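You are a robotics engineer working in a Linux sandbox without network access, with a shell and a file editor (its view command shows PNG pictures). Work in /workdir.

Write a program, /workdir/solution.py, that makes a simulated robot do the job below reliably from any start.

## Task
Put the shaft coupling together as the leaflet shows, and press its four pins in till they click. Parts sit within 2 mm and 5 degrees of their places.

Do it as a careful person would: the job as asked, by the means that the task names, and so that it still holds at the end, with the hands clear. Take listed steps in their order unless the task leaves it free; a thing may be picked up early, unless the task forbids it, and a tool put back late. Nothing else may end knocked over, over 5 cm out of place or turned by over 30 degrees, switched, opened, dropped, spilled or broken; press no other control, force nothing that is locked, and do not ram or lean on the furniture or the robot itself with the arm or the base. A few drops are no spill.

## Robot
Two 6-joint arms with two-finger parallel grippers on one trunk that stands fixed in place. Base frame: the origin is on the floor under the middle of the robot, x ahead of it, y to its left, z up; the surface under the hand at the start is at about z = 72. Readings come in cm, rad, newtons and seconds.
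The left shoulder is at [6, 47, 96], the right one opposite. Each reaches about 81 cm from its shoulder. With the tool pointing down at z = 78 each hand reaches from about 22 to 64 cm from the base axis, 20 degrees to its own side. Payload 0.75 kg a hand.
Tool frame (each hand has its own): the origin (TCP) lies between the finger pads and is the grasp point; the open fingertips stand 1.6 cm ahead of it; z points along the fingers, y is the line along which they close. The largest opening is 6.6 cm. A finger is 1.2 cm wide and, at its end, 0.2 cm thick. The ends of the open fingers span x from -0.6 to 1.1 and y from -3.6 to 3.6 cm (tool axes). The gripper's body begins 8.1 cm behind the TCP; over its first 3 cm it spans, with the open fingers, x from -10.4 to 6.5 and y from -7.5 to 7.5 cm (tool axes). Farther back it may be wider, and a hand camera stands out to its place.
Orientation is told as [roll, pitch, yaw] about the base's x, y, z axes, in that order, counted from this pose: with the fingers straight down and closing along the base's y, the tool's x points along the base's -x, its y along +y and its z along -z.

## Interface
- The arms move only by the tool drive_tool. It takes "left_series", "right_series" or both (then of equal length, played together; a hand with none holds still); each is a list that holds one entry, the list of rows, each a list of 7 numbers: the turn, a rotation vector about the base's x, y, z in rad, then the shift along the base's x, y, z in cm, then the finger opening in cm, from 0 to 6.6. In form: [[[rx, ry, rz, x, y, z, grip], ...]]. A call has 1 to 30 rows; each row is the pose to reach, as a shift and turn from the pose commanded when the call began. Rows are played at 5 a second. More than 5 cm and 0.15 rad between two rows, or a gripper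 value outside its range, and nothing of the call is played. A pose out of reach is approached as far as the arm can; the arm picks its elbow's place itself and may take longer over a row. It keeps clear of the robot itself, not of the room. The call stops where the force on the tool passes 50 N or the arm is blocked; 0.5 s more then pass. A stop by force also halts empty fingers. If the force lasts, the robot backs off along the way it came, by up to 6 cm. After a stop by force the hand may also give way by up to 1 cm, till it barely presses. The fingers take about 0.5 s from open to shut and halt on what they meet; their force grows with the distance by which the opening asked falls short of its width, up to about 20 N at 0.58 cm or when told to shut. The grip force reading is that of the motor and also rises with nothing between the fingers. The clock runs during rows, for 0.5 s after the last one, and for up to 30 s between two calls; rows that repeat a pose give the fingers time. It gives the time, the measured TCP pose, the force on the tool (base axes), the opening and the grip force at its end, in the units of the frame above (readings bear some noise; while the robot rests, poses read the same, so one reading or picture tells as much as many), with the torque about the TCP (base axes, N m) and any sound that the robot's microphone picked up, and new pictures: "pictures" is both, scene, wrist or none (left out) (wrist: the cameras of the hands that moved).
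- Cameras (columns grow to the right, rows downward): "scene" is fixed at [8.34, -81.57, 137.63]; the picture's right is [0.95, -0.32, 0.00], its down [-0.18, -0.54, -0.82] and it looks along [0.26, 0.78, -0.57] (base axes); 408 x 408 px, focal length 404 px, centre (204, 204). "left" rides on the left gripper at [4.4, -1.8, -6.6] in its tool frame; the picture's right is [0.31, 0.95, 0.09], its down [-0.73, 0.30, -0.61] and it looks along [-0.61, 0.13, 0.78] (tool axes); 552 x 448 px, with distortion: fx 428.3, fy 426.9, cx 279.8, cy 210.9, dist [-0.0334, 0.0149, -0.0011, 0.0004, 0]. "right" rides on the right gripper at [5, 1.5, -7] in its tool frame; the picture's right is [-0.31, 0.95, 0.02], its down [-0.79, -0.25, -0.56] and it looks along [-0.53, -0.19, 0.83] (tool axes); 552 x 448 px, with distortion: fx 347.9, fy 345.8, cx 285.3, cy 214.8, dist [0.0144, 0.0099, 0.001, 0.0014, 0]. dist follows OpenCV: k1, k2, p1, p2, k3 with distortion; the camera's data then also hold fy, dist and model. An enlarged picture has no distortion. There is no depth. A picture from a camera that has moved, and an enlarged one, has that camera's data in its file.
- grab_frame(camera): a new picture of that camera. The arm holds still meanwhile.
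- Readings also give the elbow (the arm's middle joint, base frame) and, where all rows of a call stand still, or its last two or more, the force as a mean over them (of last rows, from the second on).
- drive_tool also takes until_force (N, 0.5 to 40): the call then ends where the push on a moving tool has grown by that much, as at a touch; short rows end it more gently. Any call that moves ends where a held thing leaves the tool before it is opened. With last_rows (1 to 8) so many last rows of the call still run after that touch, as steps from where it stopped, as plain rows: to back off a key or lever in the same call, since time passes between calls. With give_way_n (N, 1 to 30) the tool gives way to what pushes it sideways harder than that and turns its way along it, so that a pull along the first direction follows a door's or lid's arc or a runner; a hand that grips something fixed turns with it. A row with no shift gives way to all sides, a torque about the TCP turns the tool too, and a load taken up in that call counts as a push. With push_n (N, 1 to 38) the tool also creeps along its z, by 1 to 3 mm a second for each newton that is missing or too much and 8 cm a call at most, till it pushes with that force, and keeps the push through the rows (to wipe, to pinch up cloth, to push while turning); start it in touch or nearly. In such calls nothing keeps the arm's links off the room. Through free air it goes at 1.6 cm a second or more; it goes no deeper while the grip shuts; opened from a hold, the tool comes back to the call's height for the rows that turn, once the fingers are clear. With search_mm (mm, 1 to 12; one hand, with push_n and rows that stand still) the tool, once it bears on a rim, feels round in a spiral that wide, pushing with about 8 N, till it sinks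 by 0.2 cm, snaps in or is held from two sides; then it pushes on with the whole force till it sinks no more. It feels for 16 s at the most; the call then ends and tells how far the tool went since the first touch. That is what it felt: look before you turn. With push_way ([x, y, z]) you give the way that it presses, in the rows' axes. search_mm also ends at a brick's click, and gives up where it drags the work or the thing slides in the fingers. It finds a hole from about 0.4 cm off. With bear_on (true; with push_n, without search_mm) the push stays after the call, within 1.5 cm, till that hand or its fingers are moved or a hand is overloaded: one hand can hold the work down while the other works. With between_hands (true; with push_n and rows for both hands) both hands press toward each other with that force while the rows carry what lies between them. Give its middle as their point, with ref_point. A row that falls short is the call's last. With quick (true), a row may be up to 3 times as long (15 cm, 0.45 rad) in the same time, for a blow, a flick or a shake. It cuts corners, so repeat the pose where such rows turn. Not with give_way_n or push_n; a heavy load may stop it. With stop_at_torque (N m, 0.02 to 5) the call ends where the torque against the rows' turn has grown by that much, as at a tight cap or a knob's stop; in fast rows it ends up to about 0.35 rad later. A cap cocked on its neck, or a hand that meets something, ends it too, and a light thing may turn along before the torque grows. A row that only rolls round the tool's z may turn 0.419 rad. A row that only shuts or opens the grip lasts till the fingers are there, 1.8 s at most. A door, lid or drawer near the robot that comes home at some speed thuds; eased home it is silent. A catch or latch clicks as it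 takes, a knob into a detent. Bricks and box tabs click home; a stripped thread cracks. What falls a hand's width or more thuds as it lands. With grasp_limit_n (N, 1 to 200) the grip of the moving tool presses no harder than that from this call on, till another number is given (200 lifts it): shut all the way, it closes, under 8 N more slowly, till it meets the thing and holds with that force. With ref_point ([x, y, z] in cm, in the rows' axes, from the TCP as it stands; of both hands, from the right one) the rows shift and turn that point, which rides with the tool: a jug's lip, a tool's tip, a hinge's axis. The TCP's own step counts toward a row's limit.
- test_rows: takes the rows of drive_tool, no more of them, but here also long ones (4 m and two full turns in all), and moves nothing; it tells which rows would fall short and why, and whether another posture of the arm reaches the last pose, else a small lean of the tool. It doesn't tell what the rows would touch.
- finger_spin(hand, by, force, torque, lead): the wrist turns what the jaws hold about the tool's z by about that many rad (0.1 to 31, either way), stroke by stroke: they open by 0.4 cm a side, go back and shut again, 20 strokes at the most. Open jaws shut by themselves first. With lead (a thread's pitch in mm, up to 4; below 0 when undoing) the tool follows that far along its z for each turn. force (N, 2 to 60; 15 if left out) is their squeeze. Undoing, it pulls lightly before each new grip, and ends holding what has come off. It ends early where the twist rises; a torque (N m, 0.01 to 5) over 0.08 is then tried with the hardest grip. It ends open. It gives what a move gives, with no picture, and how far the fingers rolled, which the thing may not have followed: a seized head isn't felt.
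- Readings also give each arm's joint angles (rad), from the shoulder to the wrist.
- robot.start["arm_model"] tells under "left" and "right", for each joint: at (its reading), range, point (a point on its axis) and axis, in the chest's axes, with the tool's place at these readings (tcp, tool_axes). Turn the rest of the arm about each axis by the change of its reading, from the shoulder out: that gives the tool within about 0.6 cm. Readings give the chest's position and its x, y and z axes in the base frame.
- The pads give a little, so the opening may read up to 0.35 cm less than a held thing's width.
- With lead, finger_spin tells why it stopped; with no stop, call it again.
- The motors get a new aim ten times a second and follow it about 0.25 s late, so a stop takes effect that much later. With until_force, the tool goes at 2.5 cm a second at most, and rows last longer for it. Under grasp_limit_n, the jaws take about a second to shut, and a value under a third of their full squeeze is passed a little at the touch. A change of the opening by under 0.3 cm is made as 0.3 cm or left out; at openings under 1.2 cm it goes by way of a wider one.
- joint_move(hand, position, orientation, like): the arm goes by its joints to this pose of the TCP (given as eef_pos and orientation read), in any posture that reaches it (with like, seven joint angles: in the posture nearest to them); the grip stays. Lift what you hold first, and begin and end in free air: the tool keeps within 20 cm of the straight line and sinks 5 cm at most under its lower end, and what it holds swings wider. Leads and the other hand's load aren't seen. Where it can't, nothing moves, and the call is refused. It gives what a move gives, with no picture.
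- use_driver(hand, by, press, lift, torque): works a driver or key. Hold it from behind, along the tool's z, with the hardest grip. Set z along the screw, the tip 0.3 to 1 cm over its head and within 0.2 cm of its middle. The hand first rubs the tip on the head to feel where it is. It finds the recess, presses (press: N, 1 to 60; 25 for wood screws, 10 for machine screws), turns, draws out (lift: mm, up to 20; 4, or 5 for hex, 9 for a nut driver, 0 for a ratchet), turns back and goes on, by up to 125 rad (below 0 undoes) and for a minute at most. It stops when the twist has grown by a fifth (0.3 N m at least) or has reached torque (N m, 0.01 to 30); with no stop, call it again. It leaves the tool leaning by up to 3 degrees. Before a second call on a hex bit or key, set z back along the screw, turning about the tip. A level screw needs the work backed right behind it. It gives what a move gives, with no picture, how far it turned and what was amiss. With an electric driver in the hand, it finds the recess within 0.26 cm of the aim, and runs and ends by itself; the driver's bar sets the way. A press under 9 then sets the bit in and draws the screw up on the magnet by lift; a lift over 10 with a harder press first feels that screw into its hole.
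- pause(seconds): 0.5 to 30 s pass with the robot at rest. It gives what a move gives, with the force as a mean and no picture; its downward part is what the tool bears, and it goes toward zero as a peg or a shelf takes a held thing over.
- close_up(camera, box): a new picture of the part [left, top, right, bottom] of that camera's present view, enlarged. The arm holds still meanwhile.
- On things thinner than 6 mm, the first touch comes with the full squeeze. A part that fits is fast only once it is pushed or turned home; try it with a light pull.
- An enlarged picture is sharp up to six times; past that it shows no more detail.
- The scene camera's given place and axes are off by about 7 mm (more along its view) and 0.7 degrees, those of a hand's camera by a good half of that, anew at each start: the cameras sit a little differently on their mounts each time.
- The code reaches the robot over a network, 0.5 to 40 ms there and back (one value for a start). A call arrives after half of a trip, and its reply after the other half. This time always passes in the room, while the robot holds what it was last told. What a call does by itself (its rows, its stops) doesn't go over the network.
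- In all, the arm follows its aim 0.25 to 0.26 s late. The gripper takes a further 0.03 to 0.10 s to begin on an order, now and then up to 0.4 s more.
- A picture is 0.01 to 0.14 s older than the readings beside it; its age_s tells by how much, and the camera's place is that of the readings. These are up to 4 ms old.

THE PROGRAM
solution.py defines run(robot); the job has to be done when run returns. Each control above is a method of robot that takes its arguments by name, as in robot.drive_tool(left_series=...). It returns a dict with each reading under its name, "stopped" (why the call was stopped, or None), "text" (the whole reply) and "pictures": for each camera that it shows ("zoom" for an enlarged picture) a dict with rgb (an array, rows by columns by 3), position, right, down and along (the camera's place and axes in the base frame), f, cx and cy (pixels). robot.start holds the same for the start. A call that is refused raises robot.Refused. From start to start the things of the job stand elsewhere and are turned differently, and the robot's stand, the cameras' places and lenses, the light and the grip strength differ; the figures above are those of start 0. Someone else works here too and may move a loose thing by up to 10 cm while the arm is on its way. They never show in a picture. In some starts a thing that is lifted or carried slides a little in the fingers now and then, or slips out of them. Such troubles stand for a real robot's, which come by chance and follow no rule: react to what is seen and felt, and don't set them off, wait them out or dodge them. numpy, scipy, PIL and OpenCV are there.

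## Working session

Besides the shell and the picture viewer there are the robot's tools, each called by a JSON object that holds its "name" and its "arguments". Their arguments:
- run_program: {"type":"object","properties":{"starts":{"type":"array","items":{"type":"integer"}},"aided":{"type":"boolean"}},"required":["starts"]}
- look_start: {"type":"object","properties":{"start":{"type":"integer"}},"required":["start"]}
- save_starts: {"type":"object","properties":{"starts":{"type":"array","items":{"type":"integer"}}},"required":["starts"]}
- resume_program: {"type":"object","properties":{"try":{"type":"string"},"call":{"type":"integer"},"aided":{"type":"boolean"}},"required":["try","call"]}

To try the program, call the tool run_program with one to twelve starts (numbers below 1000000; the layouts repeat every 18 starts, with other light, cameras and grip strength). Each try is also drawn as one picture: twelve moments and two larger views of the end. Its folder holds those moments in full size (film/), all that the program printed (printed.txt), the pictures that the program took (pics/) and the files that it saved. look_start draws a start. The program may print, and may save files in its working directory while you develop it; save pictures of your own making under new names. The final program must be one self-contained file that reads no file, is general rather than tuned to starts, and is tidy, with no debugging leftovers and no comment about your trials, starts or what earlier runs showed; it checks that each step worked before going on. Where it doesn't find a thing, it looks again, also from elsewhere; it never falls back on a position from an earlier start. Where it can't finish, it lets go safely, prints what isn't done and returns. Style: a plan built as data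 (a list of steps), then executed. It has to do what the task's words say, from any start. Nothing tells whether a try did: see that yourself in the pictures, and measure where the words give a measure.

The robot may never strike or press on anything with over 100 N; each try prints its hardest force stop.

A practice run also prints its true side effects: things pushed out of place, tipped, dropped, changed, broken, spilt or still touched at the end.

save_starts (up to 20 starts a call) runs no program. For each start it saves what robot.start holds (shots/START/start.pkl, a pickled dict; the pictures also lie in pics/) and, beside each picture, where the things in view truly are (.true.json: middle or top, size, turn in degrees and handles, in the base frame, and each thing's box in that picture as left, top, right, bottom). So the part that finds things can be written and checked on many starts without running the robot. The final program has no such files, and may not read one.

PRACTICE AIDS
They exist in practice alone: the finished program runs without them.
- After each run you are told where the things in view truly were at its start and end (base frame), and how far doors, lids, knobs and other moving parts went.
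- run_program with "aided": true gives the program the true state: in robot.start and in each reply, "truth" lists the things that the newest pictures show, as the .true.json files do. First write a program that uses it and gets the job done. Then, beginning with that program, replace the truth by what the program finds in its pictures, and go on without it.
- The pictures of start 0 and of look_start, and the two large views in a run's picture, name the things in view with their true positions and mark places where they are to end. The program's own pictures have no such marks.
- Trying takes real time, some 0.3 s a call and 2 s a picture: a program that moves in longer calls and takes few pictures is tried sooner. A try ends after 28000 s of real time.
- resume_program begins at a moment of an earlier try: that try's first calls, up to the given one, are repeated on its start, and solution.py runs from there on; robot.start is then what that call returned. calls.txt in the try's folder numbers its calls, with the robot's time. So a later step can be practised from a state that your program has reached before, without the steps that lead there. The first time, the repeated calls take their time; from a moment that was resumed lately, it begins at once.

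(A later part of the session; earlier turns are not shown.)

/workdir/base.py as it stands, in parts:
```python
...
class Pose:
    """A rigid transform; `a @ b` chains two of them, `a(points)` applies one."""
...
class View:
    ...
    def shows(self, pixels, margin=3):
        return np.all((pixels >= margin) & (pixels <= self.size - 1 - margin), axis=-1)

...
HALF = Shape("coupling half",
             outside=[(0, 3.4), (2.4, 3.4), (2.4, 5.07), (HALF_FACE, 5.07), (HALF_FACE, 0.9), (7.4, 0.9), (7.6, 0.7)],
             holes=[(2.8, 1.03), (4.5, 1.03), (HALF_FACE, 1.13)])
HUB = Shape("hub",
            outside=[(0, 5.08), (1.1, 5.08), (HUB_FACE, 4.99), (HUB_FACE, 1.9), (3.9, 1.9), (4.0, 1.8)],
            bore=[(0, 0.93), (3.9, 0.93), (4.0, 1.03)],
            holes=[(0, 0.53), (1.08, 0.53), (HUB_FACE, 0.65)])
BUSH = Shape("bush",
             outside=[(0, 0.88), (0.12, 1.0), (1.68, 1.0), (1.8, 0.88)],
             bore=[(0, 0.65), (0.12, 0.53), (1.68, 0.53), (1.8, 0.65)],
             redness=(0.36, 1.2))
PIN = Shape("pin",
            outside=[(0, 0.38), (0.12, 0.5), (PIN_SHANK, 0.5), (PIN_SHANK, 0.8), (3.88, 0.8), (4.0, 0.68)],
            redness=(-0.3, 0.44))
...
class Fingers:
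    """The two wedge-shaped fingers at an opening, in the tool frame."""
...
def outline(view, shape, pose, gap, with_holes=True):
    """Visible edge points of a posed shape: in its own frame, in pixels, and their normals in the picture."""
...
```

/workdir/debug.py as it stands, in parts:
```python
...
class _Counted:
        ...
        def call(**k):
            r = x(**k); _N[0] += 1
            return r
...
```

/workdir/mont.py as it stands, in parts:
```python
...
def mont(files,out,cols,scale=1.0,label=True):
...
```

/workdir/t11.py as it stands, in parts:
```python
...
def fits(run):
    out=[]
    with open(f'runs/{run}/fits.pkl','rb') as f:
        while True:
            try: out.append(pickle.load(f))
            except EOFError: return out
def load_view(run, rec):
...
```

```bash
cd /workdir && cat src/a_geometry.py src/b_shapes.py src/c_vision.py src/d_chain.py
```

```text
from dataclasses import dataclass, field

import cv2
import numpy as np
from scipy import ndimage
from scipy.spatial.transform import Rotation

# ---------------------------------------------------------------- geometry

UP = np.array([0.0, 0.0, 1.0])
FINGERS_DOWN = np.diag([-1.0, 1.0, -1.0])
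QUARTER = np.pi / 2
norm = np.linalg.norm


def vec(*values):
    return np.array(values, float)


def unit(v):
    return v / np.maximum(norm(v, axis=-1, keepdims=True), 1e-12)


def turn(rotvec):
    return Rotation.from_rotvec(rotvec).as_matrix()


def rotvec_of(matrix):
    return Rotation.from_matrix(matrix).as_rotvec()


def swing(a, b):
    """The shortest rotation vector that takes direction a to direction b."""
    axis = np.cross(a, b)
    return unit(axis) * np.arctan2(norm(axis), a @ b)


def wrap(angle, period=2 * np.pi):
    return (angle + period / 2) % period - period / 2


def bearing(v):
    return np.arctan2(v[1], v[0])


def heading(angle):
    return np.stack([np.cos(angle), np.sin(angle), np.zeros_like(angle)], axis=-1)


CIRCLE = heading(np.linspace(0, 2 * np.pi, 32, endpoint=False))


@dataclass
class Pose:
    """A rigid transform; `a @ b` chains two of them, `a(points)` applies one."""
    p: np.ndarray
    R: np.ndarray = field(default_factory=lambda: np.eye(3))

    def __call__(self, points):
        return np.asarray(points) @ self.R.T + self.p

    def __matmul__(self, other):
        return Pose(self(other.p), self.R @ other.R)

    @property
    def inverse(self):
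        return Pose(-self.p @ self.R, self.R.T)

    @property
    def axis(self):
        return self.R[:, 2]

    def moved(self, shift, rotvec=(0, 0, 0)):
        return Pose(self.p + shift, turn(rotvec) @ self.R)


class View:
    """A picture without distortion, and the pose of the camera that took it."""

    def __init__(self, picture, frame=None):
        axes = np.column_stack([picture["right"], picture["down"], picture["along"]])
        self.pose = Pose(np.array(picture["position"], float), Rotation.from_matrix(axes).as_matrix())
        if frame is not None:
            self.pose = frame @ self.pose
        self.focal = vec(picture["f"], picture.get("fy", picture["f"]))
        self.centre = vec(picture["cx"], picture["cy"]) - 0.5
        self.rgb = np.ascontiguousarray(picture["rgb"], np.uint8)
        if picture.get("dist") is not None:
            lens = np.diag([*self.focal, 1.0])
            lens[:2, 2] = self.centre
            maps = cv2.initUndistortRectifyMap(lens, np.array(picture["dist"], float), None, lens,
                                               self.rgb.shape[1::-1], cv2.CV_32FC1)
            self.rgb = cv2.remap(self.rgb, *maps, cv2.INTER_CUBIC, borderMode=cv2.BORDER_REPLICATE)
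        self.size = vec(*self.rgb.shape[1::-1])
        self.tone = cv2.GaussianBlur(np.log(self.rgb.astype(np.float32) + 40), (0, 0), 0.8)

    def depth(self, points):
        return self.pose.inverse(points)[..., 2]

    def project(self, points):
        local = self.pose.inverse(points)
        return local[..., :2] / np.maximum(local[..., 2:], 0.05) * self.focal + self.centre

    def ray(self, pixels):
        flat = (np.asarray(pixels) - self.centre) / self.focal
        return unit(np.concatenate([flat, np.ones_like(flat[..., :1])], axis=-1) @ self.pose.R.T)

    def at_height(self, pixels, z):
        ray = self.ray(pixels)
        return self.pose.p + ray * (z - self.pose.p[2]) / np.minimum(ray[..., 2:], -1e-3)

    def shows(self, pixels, margin=3):
        return np.all((pixels >= margin) & (pixels <= self.size - 1 - margin), axis=-1)

    def scale(self, point):
        """Pixels per cm at a point."""
        return self.focal[0] / max(self.depth(point), 0.05)

    def cover(self, *point_sets):
        """The mask of what the convex hulls of these point sets cover."""
        mask = np.zeros(self.rgb.shape[:2], np.uint8)
        for points in point_sets:
            pixels = np.clip(self.project(points), -2e4, 2e4)
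            cv2.fillConvexPoly(mask, cv2.convexHull(np.round(pixels).astype(np.int32)), 1)
        return mask > 0


def sample(image, pixels):
    """Bilinear samples of an image at a two-dimensional array of pixel positions."""
    return cv2.remap(image, pixels.astype(np.float32), None, cv2.INTER_LINEAR, borderMode=cv2.BORDER_REPLICATE)


# ---------------------------------------------------------------- shapes (cm)

HOLE_CIRCLE = 3.5
HALF_FACE = 4.6
HUB_FACE = 1.2
PIN_SHANK = 2.8
TIP = vec(0.25, 0.0, 1.6)  # midway between the fingertips, in the tool frame


def hole_offset(index):
    return HOLE_CIRCLE * heading(index * QUARTER)


def misalignment(hub, half):
    """The angle by which the holes of one pose are turned past those of another."""
    return wrap(bearing(hub.R[:, 0]) - bearing(half.R[:, 0]), QUARTER)


class Shape:
    """A turned part on its foot, as (height, radius) profiles of its outside, its bore and its four holes."""

    def __init__(self, name, outside, bore=(), holes=(), redness=None):
        self.name, self.redness = name, redness
        self.outside, self.bore, self.holes = (np.array(x, float).reshape(-1, 2) for x in (outside, bore, holes))
        self.height = self.outside[-1, 0]
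        self.face = self.holes[-1, 0] if len(holes) else self.height
        self.radius = self.outside[:, 1].max()
        self.grip_width = 2 * self.outside[-2, 1]
        self.middle = UP * 0.6 * self.height
        self.extent = np.hypot(self.radius, 0.35 * self.height)

    def contains(self, points, skin=0.012):
        z, r = points[..., 2], np.hypot(points[..., 0], points[..., 1])
        below, above = (np.interp(z + dz, *self.outside.T, left=0, right=0) for dz in (-skin, skin))
        inside = r < np.minimum(below, above) - skin
        if len(self.bore):
            inside &= r > np.interp(z, *self.bore.T, left=-1) + skin
        if len(self.holes):
            x, y = np.abs(points[..., 0]), np.abs(points[..., 1])
            off_hole = np.hypot(np.maximum(x, y) - HOLE_CIRCLE, np.minimum(x, y))
            inside &= off_hole > np.interp(z, *self.holes.T, left=-1) + skin
        return inside

    def edges(self, eye, spacing, with_holes=True):
        """Points and tangents of the edges seen from `eye`, in the part's own frame."""
        rings = [(UP * z, r) for z, r in [*self.outside, *self.bore]]
        if with_holes:
            rings += [(hole_offset(k) + UP * z, r) for k in range(4) for z, r in self.holes[1:]]
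        points, tangents = [], []
        for centre, r in rings:
            angles = np.linspace(0, 2 * np.pi, int(np.clip(2 * np.pi * r / spacing, 16, 100)), endpoint=False)
            points.append(centre + r * heading(angles))
            tangents.append(heading(angles + QUARTER))
        for (z0, r), (z1, r1) in zip(self.outside, self.outside[1:]):
            if r == r1 and norm(eye[:2]) > 1.1 * r:
                heights = np.linspace(z0, z1, max(4, int(0.5 * (z1 - z0) / spacing)))[1:-1, None]
                for side in (1, -1):
                    points.append(r * heading(bearing(eye) + side * np.arccos(r / norm(eye[:2]))) + heights * UP)
                    tangents.append(np.ones_like(heights) * UP)
        points, tangents = np.vstack(points), np.vstack(tangents)
        steps = np.r_[0.06:0.6:0.06, 0.6:2 * self.extent:0.2][:, None]
        seen = ~self.contains(points[:, None] + unit(eye - points)[:, None] * steps).any(axis=1)
        return points[seen], tangents[seen]

    def hulls(self, pose, margin=0.08):
        """Convex point sets that together enclose the part."""
        return [pose(np.vstack([(r + margin) * CIRCLE + UP * z for z in (z0 - 2 * margin, z1 + 2 * margin)]))
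                for (z0, r), (z1, r1) in zip(self.outside, self.outside[1:]) if r == r1]


HALF = Shape("coupling half",
             outside=[(0, 3.4), (2.4, 3.4), (2.4, 5.07), (HALF_FACE, 5.07), (HALF_FACE, 0.9), (7.4, 0.9), (7.6, 0.7)],
             holes=[(2.8, 1.03), (4.5, 1.03), (HALF_FACE, 1.13)])
HUB = Shape("hub",
            outside=[(0, 5.08), (1.1, 5.08), (HUB_FACE, 4.99), (HUB_FACE, 1.9), (3.9, 1.9), (4.0, 1.8)],
            bore=[(0, 0.93), (3.9, 0.93), (4.0, 1.03)],
            holes=[(0, 0.53), (1.08, 0.53), (HUB_FACE, 0.65)])
BUSH = Shape("bush",
             outside=[(0, 0.88), (0.12, 1.0), (1.68, 1.0), (1.8, 0.88)],
             bore=[(0, 0.65), (0.12, 0.53), (1.68, 0.53), (1.8, 0.65)],
             redness=(0.36, 1.2))
PIN = Shape("pin",
            outside=[(0, 0.38), (0.12, 0.5), (PIN_SHANK, 0.5), (PIN_SHANK, 0.8), (3.88, 0.8), (4.0, 0.68)],
            redness=(-0.3, 0.44))


class SquashedBush:
    """A bush that the fingers have flattened along its y."""
    middle = BUSH.middle
    holes = ()

    def __init__(self, opening):
        self.scale = vec(1, (opening + 0.06) / BUSH.grip_width, 1)

    def edges(self, eye, spacing, with_holes=True):
        points, tangents = BUSH.edges(eye / self.scale, spacing, with_holes)
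        return points * self.scale, tangents * self.scale


class Fingers:
    """The two wedge-shaped fingers at an opening, in the tool frame."""
    middle = TIP
    holes = ()

    def __init__(self, opening):
        self.opening = opening

    def corners(self, side, back):
        """Inner near, inner far, outer near and outer far corner, `back` cm behind the tip."""
        near, far = 0.75 + 0.197 * back, -0.24 - 0.357 * back
        inner, outer = self.opening / 2 + 0.1 * back, self.opening / 2 + 0.153 + 0.45 * back
        return np.array([(x, side * y, TIP[2] - back) for y in (inner, outer) for x in (near, far)])

    def edges(self, eye, spacing, with_holes=True):
        """The outline of the tips for a camera that looks between them."""
        points, tangents = [], []
        for side in (1, -1):
            tip, root = self.corners(side, 0.0), self.corners(side, 2.2)
            for a, b, count in ((root[1], tip[1], 20), (tip[1], tip[0], 16), (tip[0], tip[2], 2), (tip[2], root[2], 20)):
                points.append(np.linspace(a, b, count + 2)[1:-1])
                tangents.append(np.tile(side * unit(b - a), (count, 1)))
        return np.vstack(points), np.vstack(tangents)

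    def hulls(self, pose, margin=0.08):
        grow = margin * np.array([(1, -1, 1), (-1, -1, 1), (1, 1, 1), (-1, 1, 1)])
        return [pose(np.vstack([self.corners(side, back) + grow * (1, side, 1) for back in (0.0, 6.0)]))
                for side in (1, -1)]


# ---------------------------------------------------------------- vision

def outline(view, shape, pose, gap, with_holes=True):
    """Visible edge points of a posed shape: in its own frame, in pixels, and their normals in the picture."""
    spacing = max(0.08, gap / view.scale(pose(shape.middle)))
    points, tangents = shape.edges(pose.inverse(view.pose.p), spacing, with_holes)
    pixels = view.project(pose(points))
    along = unit(view.project(pose(points + 0.01 * tangents)) - pixels)
    return points, pixels, np.column_stack([along[:, 1], -along[:, 0]])


def edge_peaks(view, pixels, normals, reach):
    """Offsets and strengths (0 to 1) of the clearest picture edges along each normal."""
    offsets = np.arange(-reach - 2, reach + 3)
    line = pixels[:, None] + normals[:, None] * offsets[:, None]
    along = np.column_stack([-normals[:, 1], normals[:, 0]])[:, None]
    profile = np.mean([sample(view.tone, line + k * along) for k in range(-2, 3)], axis=0)
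    slope = norm(profile[:, 2:] - profile[:, :-2], axis=2) / 2
    grain = np.clip(np.percentile(slope, 35), 0.001, 0.008)
    before, here, after = slope[:, :-2], slope[:, 1:-1], slope[:, 2:]
    is_peak = (here > before) & (here >= after) & (here > 2.5 * grain)
    place = offsets[2:-2] + is_peak * 0.5 * (before - after) / np.minimum(before - 2 * here + after, -1e-9)
    strength = is_peak * here ** 2 / (here ** 2 + (5 * grain) ** 2)
    best = np.argsort(-strength, axis=1)[:, :6]
    return np.take_along_axis(place, best, axis=1), np.take_along_axis(strength, best, axis=1)


def refine(view, shape, pose, hidden, shift=0.25, tilt=0.04):
    """Fit a shape's edges to the picture from a near guess; gives the pose and the share of edges found."""
    rng = np.random.default_rng(0)
    pivot = Pose(shape.middle)
    score = 0.0
    for shrink, starts in ((1.0, 40), (0.4, 20), (0.2, 1), (0.1, 1)):
        points, pixels, normals = outline(view, shape, pose, 7)
        usable = view.shows(pixels)
        usable[usable] = ~hidden[pixels[usable, 1].astype(int), pixels[usable, 0].astype(int)]
        if usable.sum() < max(25, 0.1 * len(usable)):
            return pose, 0.0
        points, pixels, normals = points[usable], pixels[usable], normals[usable]

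        def nudged(step, pose=pose):
            return (pose @ pivot).moved(step[:3], step[3:]) @ pivot.inverse

        jacobian = np.column_stack([((view.project(nudged(1e-4 * e)(points)) - pixels) * normals).sum(axis=1) / 1e-4
                                    for e in np.eye(6)])
        prior = shrink * np.repeat([shift, tilt], 3)
        spread = np.sqrt(np.mean(jacobian ** 2 @ prior ** 2))
        place, strength = edge_peaks(view, pixels, normals, int(np.clip(2 * spread, 8, 70)))
        steps = rng.normal(size=(starts, 6)) * prior
        steps[0] = 0
        for width in np.geomspace(max(0.6 * spread, 1.5), max(0.08 * spread, 1.0), 10):
            miss = place - (steps @ jacobian.T)[..., None]
            match = strength * np.exp(-0.5 * (miss / width) ** 2)
            weight = match.max(axis=2)
            pull = weight * (match * miss).sum(axis=2) / (match.sum(axis=2) + 1e-9)
            normal = (jacobian.T * weight[:, None]) @ jacobian + np.diag((width / prior) ** 2)
            steps += 1.3 * np.linalg.solve(normal, (pull @ jacobian)[..., None])[..., 0]
        best = weight.mean(axis=1).argmax()
        pose, score = nudged(steps[best]), weight[best].mean()
    return pose, score


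def edge_field(tone, hidden, blur):
    """The direction of a picture's edges as doubled-angle vectors, smeared by `blur` pixels."""
    tone = cv2.GaussianBlur(tone, (0, 0), 0.8)
    gx, gy = (cv2.Sobel(tone, cv2.CV_32F, *order, scale=1 / 8) for order in ((1, 0), (0, 1)))
    xx, yy, xy = (gx * gx).sum(axis=2), (gy * gy).sum(axis=2), (gx * gy).sum(axis=2)
    weight = ~hidden / (xx + yy + np.clip(12 * np.median(xx + yy), 1e-4, 1e-3))
    field_ = cv2.GaussianBlur(np.dstack([(xx - yy) * weight, 2 * xy * weight]).astype(np.float32), (0, 0), blur)
    field_[[0, -1]] = field_[:, [0, -1]] = 0
    return field_


def agreement(field_, pixels, normals):
    """How well each row of edge pixels lies along the picture's edges."""
    doubled = np.column_stack([normals[:, 0] ** 2 - normals[:, 1] ** 2, 2 * normals[:, 0] * normals[:, 1]])
    return np.einsum("mnk,nk->m", sample(field_, pixels), doubled) / len(normals)


def sweep(view, field_, shape, guess, across, along):
    """The best match of a shape within `across` cm beside and `along` cm along the line of sight to a guess."""
    middle = guess(shape.middle)
    sight = unit(middle - view.pose.p)
    points, _, normals = outline(view, shape, guess, 14, with_holes=False)
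    reach = across * view.scale(middle)
    ticks = np.linspace(-reach, reach, 2 * int(np.clip(reach / 2, 2, 30)) + 1)
    slides = np.stack(np.meshgrid(ticks, ticks), axis=-1).reshape(-1, 2).astype(np.float32)
    found = []
    for farther in np.linspace(-along, along, 7):
        pose = guess.moved(farther * sight)
        scores = agreement(field_, view.project(pose(points)).astype(np.float32) + slides[:, None], normals)
        ray = view.ray(view.project(middle) + slides[scores.argmax()])
        found.append((scores.max(), pose.moved(norm(pose(shape.middle) - view.pose.p) * (ray - sight))))
    return max(found, key=lambda entry: entry[0])


def best_spin(view, field_, shape, pose):
    """Turn a pose about its own axis until the four holes lie on those in the picture."""
    def score(candidate):
        _, pixels, normals = outline(view, shape, candidate, 14)
        return agreement(field_, pixels[None], normals)[0]

    return max((pose.moved(0, pose.axis * angle) for angle in np.radians(np.arange(-45, 45, 3))), key=score)


def match(view, shape, guess, hidden, across, along, spin=False, tilt=0.04):
    """Search round a guess, then fit; gives the pose and the share of edges found."""
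    if view.depth(guess(shape.middle)) < 3:
        return guess, 0.0
    scale = view.scale(guess(shape.middle))
    field_ = edge_field(view.tone, hidden, np.clip(across * scale / 40, 1.5, 5))
    pose = sweep(view, field_, shape, guess, across, along)[1]
    pose = sweep(view, field_, shape, pose, across / 4, along / 2)[1]
    if spin and len(shape.holes):
        pose = best_spin(view, field_, shape, pose)
    return refine(view, shape, pose, hidden, np.clip(8 / scale, 0.12, 0.5), tilt)


def warmth(tone):
    """Above zero for orange and brass, below it for blue."""
    return tone[..., 0] - tone[..., 2]


def discs(view, hidden, z, radius):
    """The centres of the clearest level circles of a radius at a height."""
    cell = 0.15
    ticks = np.arange(-33, 33, cell)
    plane = view.at_height(view.centre, z) + np.stack(np.meshgrid(ticks, ticks, 0), axis=-1)[:, :, 0]
    pixels = view.project(plane)
    unseen = ~view.shows(pixels) | (sample(hidden.astype(np.float32), pixels) > 0)
    field_ = edge_field(sample(view.tone, pixels), unseen, 1.5)
    y, x = cell * np.mgrid[-40:41, -40:41]
    ring = np.abs(np.hypot(x, y) - radius) < cell
    score = sum(cv2.filter2D(field_[..., k], -1, ring * wave(2 * np.arctan2(y, x)) / ring.sum())
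                for k, wave in enumerate((np.cos, np.sin)))
    peaks = (score == ndimage.maximum_filter(score, 41)) & (score > 0.3)
    return list(plane[peaks][np.argsort(-score[peaks])[:3]])


def warm_spots(view, hidden, z, redness):
    """The centres of the small warm patches whose hue lies in a range, taken to be at a height."""
    labels = ndimage.label((warmth(view.tone) > 0.3) & ~hidden)[0]
    spots = []
    for index, box in enumerate(ndimage.find_objects(labels), 1):
        patch = labels[box] == index
        spot = view.at_height(np.argwhere(patch).mean(axis=0)[::-1] + (box[1].start, box[0].start), z)
        red, green, blue = view.tone[box][patch].mean(axis=0)
        if 0.6 < patch.sum() / view.scale(spot) ** 2 < 10 and redness[0] < (red - green) / (red - blue) < redness[1]:
            spots.append(spot)
    return spots


def tone_round(view, centre, radius):
    """The usual colour on a level circle."""
    return np.median(sample(view.tone, view.project(centre + radius * CIRCLE)[None])[0], axis=0)


def candidates(view, hidden, shape, foot):
    """Where a shape may stand with its foot at about a height, the likeliest place first."""
    if shape.redness:
        top = 0.7 * shape.height
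        spots = sorted(warm_spots(view, hidden, foot + top, shape.redness),
                       key=lambda spot: norm(view.project(spot) - view.centre))
    else:
        top = shape.face
        spots = [spot for spot in discs(view, hidden, foot + top, shape.radius)
                 if (warmth(tone_round(view, spot, 2.2)) < -0.26) == (shape is HALF)]
    return [Pose(spot - UP * top) for spot in spots]


def tray_outline(view, hidden, spot):
    """The corners of what the picture shows of the tray under a spot."""
    tray, table = tone_round(view, spot, 2.5), np.median(view.tone[~hidden], axis=0)
    alike = (norm(view.tone - tray, axis=2) < 0.5 * norm(table - tray)) & ~hidden
    labels = ndimage.label(ndimage.binary_opening(alike, iterations=2))[0]
    votes = np.bincount(labels[view.cover(spot + 3 * CIRCLE)], minlength=2)
    pixels = np.vstack([np.argwhere(labels == votes[1:].argmax() + 1)[:, ::-1], view.project(spot + 2 * CIRCLE)])
    return view.at_height(cv2.convexHull(pixels.astype(np.float32))[:, 0], spot[2])


def filled_holes(view, base, face, ring, heights):
    """The holes of a base over which a ring, at one of the heights, has the warm colour of a bush or a pin."""
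    plain = max(warmth(tone_round(view, base(UP * face), 4.8)), 0)

    def warm_share(hole):
        rings = base(hole_offset(hole) + ring * CIRCLE + UP * (face + heights[:, None, None]))
        return np.mean(warmth(sample(view.tone, view.project(rings))) > plain + 0.12, axis=1).max()

    log("warm", [warm_share(hole) for hole in range(4)])  # DEBUG
    return [hole for hole in range(4) if warm_share(hole) > 0.5]


# ---------------------------------------------------------------- arms

def twist(start, end):
    """Shift and rotation vector that take one pose to another."""
    return np.r_[end.p - start.p, rotvec_of(end.R @ start.R.T)]


class Chain:
    """The kinematics of one arm."""

    def __init__(self, model, chest):
        self.used = norm(model["axis"], axis=1) > 0.5
        self.home = np.array(model["at"])[self.used]
        self.limits = np.array(model["range"])[self.used]
        self.points = np.array(model["point"])[self.used] + chest
        self.axes = unit(np.array(model["axis"])[self.used])
        self.tool = Pose(model["tcp"] + chest, Rotation.from_matrix(np.transpose(model["tool_axes"])).as_matrix())
        self.shoulder, elbow, wrist = self.points[[1, 2, 4]]
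        self.length = norm(elbow - self.shoulder) + norm(wrist - elbow)
        self.hand_length = norm(self.tool.p - wrist)

    def forward(self, q):
        """The tool's pose and its Jacobian."""
        frame, axes, points = Pose(np.zeros(3)), [], []
        for axis, point, rotation in zip(self.axes, self.points, turn(self.axes * (q - self.home)[:, None])):
            axes.append(frame.R @ axis)
            points.append(frame(point))
            frame = frame @ Pose(point - rotation @ point, rotation)
        tool = frame @ self.tool
        return tool, np.hstack([np.cross(axes, tool.p - points), axes]).T

    def solve(self, goal, q):
        """The joint angles near q that bring the tool as close to the goal as the arm allows."""
        for _ in range(25):
            tool, jacobian = self.forward(q)
            step = np.linalg.solve(jacobian.T @ jacobian + 1e-3 * np.eye(6), jacobian.T @ twist(tool, goal))
            q = np.clip(q + step / max(1.0, np.abs(step).max() / 0.25), *self.limits.T)
            if np.abs(step).max() < 1e-5:
                break
        return q

    def span(self, tool):
        """From the shoulder to the wrist."""
        return tool.p - self.hand_length * tool.axis - self.shoulder

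    def spare_reach(self, tool):
        return self.length - norm(self.span(tool))

    def within_reach(self, tool):
        return tool.moved(unit(self.span(tool)) * min(self.spare_reach(tool) - 0.2, 0))
```

```bash
cd /workdir && cat build.sh ev.sh ed.py x1.py; ls; ls src; cat src/*debug* 2>/dev/null | head -80
```

```text
#!/bin/bash
# build.sh [debug [extra python]]
cd /workdir
cat src/*.py | grep -v '# DEBUG' > base.py
if [ "$1" = debug ]; then cat src/*.py debug.py > solution.py; echo "$2" >> solution.py; else cp base.py solution.py; fi
python3 -m py_compile solution.py
python3 lint.py solution.py
#!/bin/bash
# ev.sh run pattern [from] [to]
awk -v a=${3:-0} -v b=${4:-99999} '$1>=a && $1<=b' runs/$1/log.txt | grep -E "$2" | sed -E 's/; bush r3\.[3-7] z[-+]0\.[01] t[0-2]//g; s/; pin r3\.[3-7] z[-+]0\.[01] t[0-2]/;P/g; s/; hub r0\.[01] z[-+]0\.[01] t[01] y/;H/; s/T half\[([-0-9.]+), ([-0-9.]+), [0-9.]+\]/T \1,\2/; s/coupling //; s/  +/ /g; s/\[ /[/g; s/ \]/]/g' | cut -c1-160
def sub(path, old, new):
    s=open(path).read(); assert s.count(old)==1, (path, old, s.count(old)); open(path,'w').write(s.replace(old,new))
def span(path, first, after, new):
    s=open(path).read(); assert s.count(first)==1,(first,s.count(first)); a=s.index(first); b=s.index(after,a+1) if after else len(s)
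    open(path,'w').write(s[:a]+new+s[b:])
A,B,C,D,E,F,G=('src/'+n+'.py' for n in 'a_geometry b_shapes c_vision d_chain e_arm f_hand g_job'.split())
def run(robot):
    import re
    job = Job(robot)
    hand = job.hands[0]
    job.travel(hand, hand_at(vec(12, 5, 104), -1.3))
    def first_short(hand, poses):
        r = robot.test_rows(**hand.series(poses))
        m = re.search(r"rows? (\d+)", r["text"])
        return (int(m.group(1)) - 1, re.search(r"\(row \d+: (.*?);", r["text"]).group(1)[-12:]) if m else (-1, "none")
    hand.grip(3.3)
    out = []
    for pitch in (-90, -75, -60, -45, -30, 0, 30, 45, 60, 75, 90):
        zs = np.arange(97.5, 82.6, -0.5)
        y = 5 - 21 * np.sin(np.radians(pitch))
        k, why = first_short(hand, [hand_at(vec(8, y, z), -QUARTER, np.radians(pitch)) for z in zs])
        out.append(f"{pitch}:{zs[k]} {why}")
    print(*out, sep=" | ")
    giver, taker = job.hands
    spot = vec(34, 0, 93)
    yaw = giver.outward(spot)
    job.travel(giver, hand_at(spot, yaw))
    giver.grip(1.3)
    for _ in range(3): giver.go(hand_at(spot + 0.3 * heading(yaw), yaw, QUARTER))
    print(giver.joints, giver.tool(TIP), giver.tool.axis)
    taker.grip(3.3)
    for dy in (0, 45, 90, 120):
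        taker.travel(hand_at(spot + UP * 10, yaw + np.radians(dy)), 100)
        zs = np.arange(8, -0.8, -0.3)
        for pitch in (0, 0.2):
            k, why = first_short(taker, [hand_at(spot + UP * z, yaw + np.radians(dy), pitch) for z in zs])
            print(dy, pitch, round(zs[k], 1), why)
        if dy == 90: robot.grab_frame(camera="scene"); robot.grab_frame(camera="right"); robot.close_up(camera="scene", box=[130, 0, 300, 170])
__pycache__
base.py
build.sh
debug.py
ed.py
ev.sh
exp.py
exp_common.py
fit0.py
ins.py
lay.py
lg.sh
lint.py
mont.py
o.txt
obs.pkl
pics
plot.py
prof.py
runs
shots
show.py
solution.py
src
start0
t1.py
t10.py
t11.py
t12.py
t13.py
t2.py
t3.py
t4.py
t5.py
t6.py
t7.py
t8.py
t9.py
v
x1.py
a_geometry.py
b_shapes.py
c_vision.py
d_chain.py
e_arm.py
f_hand.py
g_job.py
```

```bash
cd /workdir && cat debug.py; cat prof.py; ./ev.sh 027_start11 "press|heard" 0 99999 | tail -75
```

```text
np.set_printoptions(precision=2, suppress=True, linewidth=250)
_LOG = open("log.txt", "w"); _N = [0, 0.0]; _TRUTH = {}
def _fmt(x):
    if isinstance(x, (float, np.floating)): return f"{x:.2f}"
    if isinstance(x, list): return "[" + " ".join(_fmt(y) for y in x) + "]"
    return str(x)
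def log(*a, pic=None, trays=None):
    print(_N[0], *[_fmt(x) for x in a], file=_LOG, flush=True)
    import pickle
    if pic:
        v, sh, p = pic
        with open("fits.pkl", "ab") as f: pickle.dump((_N[0], a[0], sh.name, v.pose.p, v.pose.R, v.focal, v.centre, p.p, p.R, _HANDS[0].tool.p, _HANDS[0].tool.R, _HANDS[0].width), f)
    if trays:
        pickle.dump((trays[0], {k.name: v.p for k, v in trays[1].items()}), open("trays.pkl", "wb"))
def true_state(st):
    T = st.get("truth")
    if not T: return ""
    H = [t for t in T if t["name"] == "coupling half"]
    if not H: return "T?"
    c = vec(*H[0]["centre"]); out = [f"T half{H[0]['centre']}/{H[0]['yaw']:.0f}/{H[0]['tilt']}"]
    for t in T:
        if t["name"] in ("rubber bush", "coupling pin", "coupling hub") and norm(vec(*t["centre"])[:2] - c[:2]) < 7:
            d = vec(*t["centre"]) - c
            out.append(f"{t['name'][-4:].strip()} r{norm(d[:2]):.1f} z{d[2] - {'ush': .2, 'pin': 1.5, 'hub': 3.1}[t['name'][-3:]]:+.1f} t{t['tilt']}" + (f" y{(t['yaw'] - H[0]['yaw'] + 45) % 90 - 45:.0f}" if "hub" in t["name"] else ""))
    return "; ".join(out)
_HANDS = [None]
_view = Hand.view
def _view2(self, *a, **k):
    _HANDS[0] = self
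    return _view(self, *a, **k)
Hand.view = _view2
class _Counted:
    def __init__(self, robot): self._r = robot
    def __getattr__(self, name):
        x = getattr(self._r, name)
        if name in ("start", "Refused"): return x
        def call(**k):
            r = x(**k); _N[0] += 1
            return r
        return call
_run = run
def run(robot):
    import time; t = time.time()
    _run(_Counted(robot)); print(true_state(_HANDS[0].state)); print("calls", _N[0], "real", round(time.time() - t), "cpu", round(time.process_time()))
import sys,re
for run in sys.argv[1:]:
    rows=[]
    for l in open(f'runs/{run}/log.txt'):
        w=l.split()
        if len(w)>2 and w[1]=='press':
            kind='pin' if ' hub r' in l else 'bush'
            h=float(re.search(r'\[(.*?)\]',l).group(1).split()[-1])
            rows.append((float(w[2]),h,sorted((float(a),int(b)) for a,b in re.findall(kind+r' r[\d.]+ z([-+\d.]+) t(\d+)',l)),kind))
        elif rows and w[1]!='heard':
            first,last=rows[0][2],rows[-1][2]
            rest=list(last); 
            keep=[]
            f=list(first)
            for x in last:
                m=[y for y in f if abs(y[0]-x[0])<0.11]
                if m and len(keep)<len(last)-1: keep.append(x); f.remove(min(m,key=lambda y:abs(y[1]-x[1])))
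            out=[]
            for F,h,s,kind in rows:
                s=list(s)
                for x in keep:
                    if len(s)>1: s.remove(min(s,key=lambda y:abs(y[0]-x[0])*10+abs(y[1]-x[1])))
                out.append(f"{F:.0f}:{s[0][0]:.1f}t{s[0][1]}" if s else '?')
            print(run[4:],w[0],kind,' '.join(out)); rows=[]
254 ===== press the bushes home
276 press 3.00 [-0.04 0. 0.58] F [-5.40 -7.70 5.00] T 33.3,-1.7/152/0; bush r3.5 z+0.5 t0; bush r3.4 z+0.5 t1; bush r3.6 z+0.5 t0; bush r3.6 z+0.3 t1
277 press 7.00 [-0.15 -0.18 0.08] F [2.00 1.80 8.90] T 33.3,-1.7/152/0; bush r3.5 z+0.5 t0; bush r3.4 z+0.5 t1; bush r3.6 z+0.5 t0
278 press 7.00 [-0.11 -0.09 0.01] F [-5.70 -9.20 9.70] T 33.3,-1.7/152/0; bush r3.5 z+0.5 t0; bush r3.4 z+0.5 t1; bush r3.6 z+0.5 t0
279 press 11.00 [-0.09 -0.07 0.01] F [-5.40 -8.00 13.00] T 33.3,-1.7/152/0; bush r3.5 z+0.5 t0; bush r3.4 z+0.5 t1; bush r3.6 z+0.5 t0
280 press 15.00 [-0.09 -0.11 0.] F [-4.10 -6.90 19.10] T 33.3,-1.7/152/0; bush r3.5 z+0.5 t0; bush r3.4 z+0.5 t1; bush r3.6 z+0.5 t0
281 press 17.50 [-0.12 -0.12 0.] F [-0.20 -1.40 19.50] T 33.3,-1.7/152/0; bush r3.5 z+0.5 t0; bush r3.4 z+0.5 t1; bush r3.6 z+0.5 t0
282 press 20.00 [-0.16 -0.15 0.01] F [-3.00 -6.10 30.40] T 33.3,-1.7/152/0; bush r3.5 z+0.5 t0; bush r3.4 z+0.5 t1; bush r3.6 z+0.5 t0
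283 press 22.50 [-0.16 -0.15 0.01] F [-6.00 -11.30 28.30] T 33.3,-1.7/152/0; bush r3.5 z+0.5 t0; bush r3.4 z+0.5 t1; bush r3.6 z+0.5 t0
284 press 25.00 [-0.17 -0.19 0.01] F [-1.30 -3.60 37.30] T 33.3,-1.7/152/0; bush r3.5 z+0.5 t0; bush r3.4 z+0.5 t1; bush r3.6 z+0.5 t0
285 press 27.50 [-0.19 -0.2 0.01] F [-6.60 -11.10 32.30] T 33.3,-1.7/152/0; bush r3.5 z+0.5 t0; bush r3.4 z+0.5 t1; bush r3.6 z+0.5 t0
286 press 30.00 [-0.21 -0.26 0.01] F [0.70 -2.10 44.40] T 33.3,-1.7/152/0; bush r3.5 z+0.5 t0; bush r3.4 z+0.5 t1; bush r3.6 z+0.5 t0
288 pressed 0 0.00 [-0.21 -0.26 -0.27] 0 T 33.3,-1.7/152/0; bush r3.5 z+0.5 t0; bush r3.4 z+0.5 t1; bush r3.6 z+0.5 t0
303 press 3.00 [-0.06 -0.03 0.73] F [-4.00 -7.40 5.40] T 33.3,-1.7/152/0; bush r3.5 z+0.5 t0; bush r3.4 z+0.5 t1; bush r3.6 z+0.5 t1
304 press 7.00 [-0.05 -0.05 0.38] F [-3.10 -4.70 6.30] T 33.3,-1.7/152/0; bush r3.5 z+0.5 t0; bush r3.4 z+0.5 t1
305 press 7.00 [-0.04 -0.09 0.06] F [-3.40 -7.30 6.70] T 33.3,-1.7/152/0; bush r3.5 z+0.5 t0; bush r3.4 z+0.5 t1
306 press 7.00 [-0.02 -0.05 -0.04] F [1.20 0.80 11.80] T 33.3,-1.7/152/0; bush r3.5 z+0.5 t0; bush r3.4 z+0.5 t1; bush r3.5 z-0.2 t0
308 pressed 1 0.00 [-0.02 -0.05 -0.32] 0 T 33.3,-1.7/152/0; bush r3.5 z+0.5 t0; bush r3.4 z+0.5 t1
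323 press 3.00 [-0.02 0.02 0.71] F [-1.40 -3.40 5.40] T 33.3,-1.7/152/0; bush r3.5 z+0.5 t1; bush r3.4 z+0.5 t1
324 press 7.00 [-0.01 0. 0.41] F [1.70 0.40 6.00] T 33.3,-1.7/152/0; bush r3.4 z+0.5 t1
325 press 7.00 [-0.03 -0.02 0.08] F [-0.70 -3.60 5.90] T 33.3,-1.7/152/0; bush r3.4 z+0.5 t1
326 press 7.00 [0.03 0.05 -0.02] F [-3.10 -4.80 8.80] T 33.3,-1.7/152/0; bush r3.4 z+0.5 t1
328 pressed 2 0.00 [0.03 0.05 -0.3] 0 T 33.3,-1.7/152/0; bush r3.4 z+0.5 t1
343 press 3.00 [0.06 0.1 0.7] F [-2.10 -1.60 5.80] T 33.3,-1.7/152/0; bush r3.4 z+0.4 t1
344 press 7.00 [0.04 0.07 0.43] F [1.10 1.60 5.70] T 33.3,-1.7/152/0; bush r3.4 z+0.2 t1
345 press 7.00 [0.05 0.11 0.14] F [-1.90 -4.40 5.90] T 33.3,-1.7/152/0
346 press 7.00 [0.04 0.04 0.01] F [1.30 0.50 11.70] T 33.3,-1.7/152/0
347 press 11.00 [0.07 0.03 0.02] F [-2.40 -5.00 11.50] T 33.3,-1.7/152/0
348 press 15.00 [0.04 -0. -0.08] F [1.70 0.20 19.20] T 33.3,-1.7/152/0; bush r3.5 z-0.2 t0
350 pressed 3 0.00 [0.04 -0. -0.36] 0 T 33.3,-1.6/152/0
606 ===== press the pins in till they click
629 press 3.00 [-0. -0.09 2.01] F [-1.60 -3.30 1.20] T 33.3,-1.6/152/0;H0; pin r3.4 z+1.1 t1; pin r3.5 z+1.1 t3; pin r3.5 z+1.1 t1; pin r3.6 z+1.2 t1
630 press 3.00 [-0.1 -0.22 1.5] F [0.00 -1.20 1.00] T 33.3,-1.6/152/0;H0; pin r3.4 z+1.1 t1; pin r3.5 z+1.1 t3; pin r3.5 z+1.1 t1; pin r3.6 z+1.2 t1
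631 press 3.00 [0.03 -0.03 1.45] F [-3.10 -6.40 4.40] T 33.3,-1.6/152/0;H0; pin r3.5 z+1.1 t1; pin r3.5 z+1.1 t3; pin r3.6 z+1.1 t1; pin r3.6 z+1.2 t1
632 press 7.00 [0.05 0.04 1.43] F [-0.60 -2.00 8.70] T 33.3,-1.6/152/0;H0; pin r3.5 z+1.1 t2; pin r3.5 z+1.1 t3; pin r3.6 z+1.1 t1; pin r3.6 z+1.2 t1
633 press 11.00 [-0.08 0.02 1.38] F [2.90 3.20 13.60] T 33.3,-1.6/152/0;H0; pin r3.4 z+1.0 t2; pin r3.5 z+1.1 t3; pin r3.6 z+1.1 t1; pin r3.6 z+1.2 t1
634 press 15.00 [-0.1 0.07 1.36] F [-3.30 -3.60 14.80] T 33.3,-1.6/152/0;H0; pin r3.4 z+1.0 t3; pin r3.5 z+1.1 t3; pin r3.6 z+1.1 t1; pin r3.6 z+1.2 t1
635 press 17.50 [-0.13 0.09 1.33] F [0.40 0.10 18.60] T 33.3,-1.6/152/0;H0; pin r3.5 z+1.0 t4; pin r3.5 z+1.1 t3; pin r3.6 z+1.1 t1; pin r3.6 z+1.2 t1
636 press 20.00 [-0.15 0.11 1.3] F [-4.20 -4.90 21.10] T 33.3,-1.6/152/0;H0; pin r3.5 z+0.9 t5; pin r3.5 z+1.1 t3; pin r3.6 z+1.1 t1; pin r3.6 z+1.2 t1
637 press 22.50 [-0.16 0.13 1.28] F [-1.80 -2.50 23.70] T 33.3,-1.6/152/0;H0; pin r3.5 z+0.9 t5; pin r3.5 z+1.1 t3; pin r3.6 z+1.1 t1; pin r3.6 z+1.2 t1
638 press 25.00 [-0.16 0.13 1.25] F [-0.60 -0.80 25.90] T 33.3,-1.6/152/0;H0; pin r3.5 z+0.9 t5; pin r3.5 z+1.1 t3; pin r3.6 z+1.1 t1; pin r3.6 z+1.2 t1
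639 heard snap
639 press 27.50 [0.05 -0.1 0.34] F [4.40 6.60 25.00] T 33.3,-1.6/152/0;H0;P; pin r3.5 z+1.1 t3; pin r3.6 z+1.1 t1; pin r3.6 z+1.2 t1
641 pressed 0 0.00 [0.05 -0.1 -0.06] 1 T 33.3,-1.6/152/0;H0;P; pin r3.5 z+1.1 t3; pin r3.5 z+1.1 t1; pin r3.6 z+1.2 t1
654 press 3.00 [-0.2 -0.32 1.53] F [-1.60 -2.90 0.20] T 33.3,-1.6/152/0;H0;P; pin r3.5 z+1.1 t3; pin r3.5 z+1.1 t1; pin r3.6 z+1.2 t1
655 press 3.00 [-0.1 -0.14 0.95] F [-3.50 -6.20 0.80] T 33.3,-1.6/152/0;H0;P; pin r3.5 z+1.1 t3; pin r3.5 z+1.1 t1; pin r3.6 z+1.2 t1
656 press 3.00 [0.03 -0.32 0.25] F [4.00 4.70 2.00] T 33.3,-1.6/152/0;H0;P; pin r3.6 z+1.1 t4; pin r3.5 z+1.1 t1; pin r3.6 z+1.2 t1
657 press 3.00 [0.1 -0.17 0.17] F [-2.40 -6.70 4.10] T 33.3,-1.6/152/0;H0;P; pin r3.6 z+1.1 t4; pin r3.5 z+1.1 t1; pin r3.6 z+1.2 t1
658 press 7.00 [0.17 -0.09 0.05] F [0.50 -3.40 4.10] T 33.3,-1.6/152/0;H0;P; pin r3.6 z+1.1 t4; pin r3.5 z+1.1 t1; pin r3.6 z+1.2 t1
659 press 11.00 [0.26 -0.13 -0.26] F [1.50 0.20 6.50] T 33.3,-1.6/152/0;H0;P; pin r3.6 z+1.1 t5; pin r3.5 z+1.1 t1; pin r3.6 z+1.2 t1
661 pressed 1 0.00 [0.26 -0.13 -0.66] 0 T 33.3,-1.6/152/0;H0;P; pin r3.5 z+1.1 t5; pin r3.5 z+1.1 t1; pin r3.6 z+1.2 t1
676 press 3.00 [0.03 0.11 1.78] F [-1.30 -1.40 0.70] T 33.3,-1.6/152/0;H0;P; pin r3.5 z+1.1 t5; pin r3.5 z+1.1 t1; pin r3.6 z+1.2 t1
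677 press 3.00 [-0.07 0.06 1.55] F [1.20 2.40 5.30] T 33.3,-1.6/152/0;H0;P; pin r3.5 z+1.1 t5; pin r3.5 z+1.1 t1; pin r3.6 z+1.2 t1
678 press 3.00 [-0.02 0.1 1.51] F [-3.20 -4.10 4.80] T 33.3,-1.6/152/0;H0;P; pin r3.5 z+1.1 t5; pin r3.5 z+1.1 t1; pin r3.4 z+1.1 t2
679 press 7.00 [-0.05 0.12 1.48] F [1.10 1.80 9.00] T 33.3,-1.6/152/0;H0;P; pin r3.5 z+1.1 t5; pin r3.5 z+1.1 t1; pin r3.4 z+1.1 t2
680 press 11.00 [-0.05 0.16 1.47] F [-0.40 -1.40 9.70] T 33.3,-1.6/152/0;H0;P; pin r3.5 z+1.1 t5; pin r3.5 z+1.1 t1; pin r3.5 z+1.1 t3
681 press 15.00 [-0.05 0.14 1.38] F [-0.90 -1.90 16.10] T 33.3,-1.6/152/0;H0;P; pin r3.5 z+1.1 t5; pin r3.5 z+1.1 t1; pin r3.5 z+1.0 t3
682 press 17.50 [-0.07 0.21 1.37] F [0.70 2.60 19.20] T 33.3,-1.6/152/0;H0;P; pin r3.5 z+1.1 t5; pin r3.5 z+1.1 t1; pin r3.5 z+1.0 t4
683 press 20.00 [-0.08 0.23 1.34] F [-2.40 -2.80 21.50] T 33.3,-1.6/152/0;H0;P; pin r3.5 z+1.1 t5; pin r3.5 z+1.1 t2; pin r3.5 z+0.9 t5
684 press 22.50 [-0.08 0.24 1.32] F [-0.90 -0.90 24.10] T 33.3,-1.6/152/0;H0;P; pin r3.5 z+1.1 t5; pin r3.5 z+1.1 t2; pin r3.5 z+0.9 t5
685 press 25.00 [-0.07 0.27 1.28] F [-1.50 -1.10 25.70] T 33.3,-1.6/152/0;H0;P; pin r3.5 z+1.1 t4; pin r3.5 z+1.1 t2; pin r3.5 z+0.9 t5
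686 heard snap
686 press 27.50 [0.04 -0.05 0.37] F [3.20 5.40 27.30] T 33.3,-1.6/152/0;H1;P; pin r3.5 z+1.1 t4; pin r3.4 z+1.1 t2;P
688 pressed 2 0.00 [0.04 -0.05 -0.03] 1 T 33.3,-1.6/152/0;H1;P; pin r3.5 z+1.1 t4; pin r3.5 z+1.1 t1;P
703 press 3.00 [-0.16 -0.07 1.62] F [1.00 0.40 1.30] T 33.3,-1.6/152/0;H1;P; pin r3.5 z+1.1 t4; pin r3.5 z+1.1 t1;P
704 press 3.00 [-0.11 -0.05 1.52] F [-3.30 -4.20 6.70] T 33.3,-1.6/152/0;H1;P; pin r3.5 z+1.1 t4; pin r3.5 z+1.1 t2;P
705 press 7.00 [-0.06 0.01 1.5] F [-0.60 -1.20 11.20] T 33.3,-1.6/152/0;H1;P; pin r3.5 z+1.1 t4; pin r3.5 z+1.0 t4;P
706 press 11.00 [-0.09 -0.02 1.45] F [-0.80 -0.20 12.10] T 33.3,-1.6/152/0;H1;P; pin r3.5 z+1.1 t4; pin r3.5 z+1.0 t3;P
707 press 15.00 [-0.1 -0.03 1.41] F [-3.20 -4.10 15.90] T 33.3,-1.6/152/0;H1;P; pin r3.5 z+1.1 t4; pin r3.5 z+1.0 t3;P
708 press 17.50 [-0.08 -0. 1.39] F [-1.50 -1.70 19.90] T 33.3,-1.6/152/0;H1;P; pin r3.5 z+1.1 t4; pin r3.5 z+0.9 t3;P
709 press 20.00 [-0.12 -0. 1.32] F [-1.90 -5.20 24.40] T 33.3,-1.6/152/0;H1;P; pin r3.5 z+1.1 t4; pin r3.5 z+0.9 t3;P
710 press 22.50 [-0.15 -0.04 1.27] F [-2.10 -3.60 27.10] T 33.3,-1.6/152/0;H1;P; pin r3.5 z+1.1 t4; pin r3.4 z+0.8 t3;P
711 heard snap
711 press 25.00 [-0.18 -0.2 0.41] F [-0.80 -1.40 23.40] T 33.3,-1.6/152/0;H1;P; pin r3.5 z+1.1 t4;P;P
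713 pressed 3 0.00 [-0.18 -0.2 0.01] 1 T 33.3,-1.6/152/0;H1;P; pin r3.5 z+1.1 t4;P;P
```

```bash
cd /workdir && ./ev.sh 027_start11 "spot|settle|room|lens" 0 30;  ./ev.sh 027_start11 "spot|settle|room" 606 704; sed -n 640,662p runs/027_start11/calls.txt | cut -c1-170; cat t11.py; cat mont.py
```

```text
7 lens left 0.96 [-0.71 -0.03 0.72]
8 spot half 0.71 [33.45 -2.46 72.12] off [-0.19 -0.21 0.12] lean [-0.08 -4.02]
9 spot pin 0.85 [32.52 16.81 72.8] off [-0.11 -0.55 0.4] lean [-0.17 0.19]
13 spot hub 0.27 [61.78 32.19 70.94] off [1.92 0.3 -1.46] lean [1.53 5.35]
14 spot hub 0.16 [50.23 30.88 72.18] off [0.42 0.2 -0.22] lean [-5.96 0.97]
15 spot pin 0.77 [31.51 27.44 72.52] off [-0.13 -0.33 0.12] lean [0.75 0.08]
19 spot hub 0.25 [60.31 38.59 71.92] off [1.37 0.29 -0.48] lean [2.46 2.76]
20 spot bush 0.15 [47.51 42.91 70.04] off [-0.23 0.26 -2.36] lean [2.88 -1.74]
21 spot bush 0.12 [47.77 43.08 72.12] off [-1.41 0.98 -0.28] lean [0.81 2.72]
22 spot bush 0.12 [50.26 44.08 69.23] off [0.42 0.31 -3.17] lean [2.79 -0.69]
23 spot bush 0.12 [47.71 40.25 72.17] off [-1.16 -0.09 -0.23] lean [0.29 -2.21]
24 spot pin 0.17 [47.77 43.22 69.25] off [0.97 0.86 -3.15] lean [0.85 2.62]
25 spot pin 0.13 [46.01 42.58 73.91] off [-2.16 0.76 1.51] lean [0.5 2.83]
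26 spot pin 0.15 [47.96 43.44 74.3] off [-0.85 0.01 1.9] lean [3.34 -2.72]
27 spot pin 0.12 [47.66 39.08 71.37] off [-0.22 -1.07 -1.03] lean [1.79 -0.9]
607 room [32.94 -1.71 85.46] right hand would fall short: row 1 (row 1: the arm would meet the other arm; short by 8.7 cm and 0.227 rad; no clear posture reache
614 spot hub 0.59 [33.42 -1.6 76.61] off [-0. -0.71 -0.4] lean [-0.02 -0.12]
620 spot hub 0.62 [33.46 -1.55 76.59] off [0.02 0.06 -0.03] lean [0.11 0.01]
623 spot hub 0.65 [33.41 -1.4 76.6] off [-0.05 0.14 0.01] lean [-0.04 0.04]
647 spot hub 0.62 [33.34 -1.59 76.55] off [-0.07 -0.19 -0.06] lean [-0.39 0.13]
650 spot hub 0.62 [33.22 -1.62 76.62] off [-0.11 0.02 0.06] lean [0.05 0.]
668 spot hub 0.67 [33.41 -1.81 76.56] off [0.19 -0.2 -0.05] lean [0.45 -0.4]
671 spot hub 0.68 [33.52 -1.78 76.58] off [0.07 -0.03 0.] lean [-0.08 0.05]
694 spot hub 0.62 [33.53 -1.59 76.6] off [0.02 0.2 0.02] lean [-0.44 0.1]
697 spot hub 0.63 [33.55 -1.58 76.57] off [0.03 0.06 -0.01] lean [-0.2 0.12]
640 667.0 s drive_tool
641 668.3 s drive_tool
642 668.3 s test_rows
643 669.7 s drive_tool
644 669.7 s test_rows
645 671.4 s drive_tool
646 672.2 s joint_move
647 672.2 s close_up
648 673.3 s joint_move
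649 674.0 s joint_move
650 674.0 s close_up
651 675.6 s drive_tool
652 676.4 s joint_move
653 677.9 s drive_tool
654 679.0 s drive_tool
655 680.3 s drive_tool
656 681.5 s drive_tool
657 682.6 s drive_tool
658 683.9 s drive_tool
659 685.2 s drive_tool
660 687.6 s drive_tool
661 688.9 s drive_tool
662 688.9 s test_rows
import pickle, sys, json, glob, os
import numpy as np
exec(open('base.py').read())
np.set_printoptions(precision=2, suppress=True, linewidth=200)
from PIL import Image
def fits(run):
    out=[]
    with open(f'runs/{run}/fits.pkl','rb') as f:
        while True:
            try: out.append(pickle.load(f))
            except EOFError: return out
def load_view(run, rec):
    best=None
    for j in sorted(glob.glob(f'runs/{run}/pics/*_zoom.json')):
        d=json.load(open(j))
        e=abs(d['f']-rec[5][0])+abs(d['cx']-.5-rec[6][0])+abs(d['cy']-.5-rec[6][1])+norm(vec(*d['position'])-rec[3])
        if best is None or e<best[0]: best=(e,j,d)
    d=best[2]; d['rgb']=np.array(Image.open(best[1][:-5]+'.png').convert('RGB'))
    v=View(d); v.pose=Pose(rec[3],rec[4]); v.name=best[1]
    return v
class Scaled:
    def __init__(s, shape, k): s.s=shape; s.k=np.array(k); s.middle=shape.middle; s.holes=()
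    def edges(s, eye, spacing, with_holes=True):
        p,t=s.s.edges(eye/s.k, spacing, with_holes); return p*s.k, t*s.k
if __name__=='__main__':
  for run in sys.argv[1:]:
    for rec in fits(run):
        if rec[1]=='load' and rec[2]=='bush':
            v=load_view(run,rec); tool=Pose(rec[9],rec[10]); w=rec[11]
            hidden=v.cover(*Fingers(w).hulls(tool))
            z=rec[8][:,2]; y=unit(tool.R[:,1]-z*(z@tool.R[:,1])); pose=Pose(rec[7],np.column_stack([np.cross(y,z),y,z]))
            res=[]
            for sx in (0.97,1,1.03,1.06,1.09,1.12):
                for sy in (0.85,0.88,0.91,0.94,0.97,1):
                    p,s=refine(v,Scaled(BUSH,(sx,sy,1)),pose,hidden,0.3,0.05)
                    res.append((s,sx,sy,p))
            res.sort(key=lambda r:-r[0])
            print(v.name[-25:],w)
            for s,sx,sy,p in res[:3]: print('   ',round(s,2),sx,sy,(tool.inverse@p).p,(tool.inverse@p).axis)
import sys,cv2,numpy as np
def mont(files,out,cols,scale=1.0,label=True):
    ims=[cv2.imread(f) if isinstance(f,str) else f for f in files]
    ims=[cv2.resize(i,None,fx=scale,fy=scale,interpolation=cv2.INTER_AREA if scale<1 else cv2.INTER_CUBIC) for i in ims]
    h=max(i.shape[0] for i in ims);w=max(i.shape[1] for i in ims)
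    rows=(len(ims)+cols-1)//cols
    o=np.zeros((rows*h,cols*w,3),np.uint8)
    for k,i in enumerate(ims):
        i=i.copy()
        if label and isinstance(files[k],str): cv2.putText(i,files[k][-34:],(2,12),0,0.4,(0,255,255),1)
        o[k//cols*h:k//cols*h+i.shape[0],k%cols*w:k%cols*w+i.shape[1]]=i
    cv2.imwrite(out,o)
if __name__=='__main__':
    mont(sys.argv[4:],sys.argv[1],int(sys.argv[2]),float(sys.argv[3]))
```

```bash
cd /workdir && cat > ov.py <<'EOF'
"""ov.py RUN cols scale call... : overlays of fits"""
import sys
from t11 import *
from mont import mont
SH={s.name:s for s in (HALF,HUB,BUSH,PIN)}
def overlay(run,rec):
    v=load_view(run,rec); im=v.rgb[...,::-1].copy()
    for sh,pose,col in ((SH[rec[2]],Pose(rec[7],rec[8]),(0,255,0)),(Fingers(rec[11]),Pose(rec[9],rec[10]),(0,0,255))):
        _,px,_=outline(v,sh,pose,9)
        for x,y in px[v.shows(px)]: cv2.circle(im,(int(round(x)),int(round(y))),1,col,-1)
    cv2.putText(im,f"{rec[0]} {rec[1]} {rec[2]}",(2,14),0,0.5,(0,255,255),1)
    return im
if __name__=='__main__':
    run=sys.argv[1]; calls=list(map(int,sys.argv[4:]))
    mont([overlay(run,r) for r in fits(run) if r[0] in calls],'v/ov.png',int(sys.argv[2]),float(sys.argv[3]))
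EOF
python3 ov.py 027_start11 2 1 650 671
```

```text
(no output)
```

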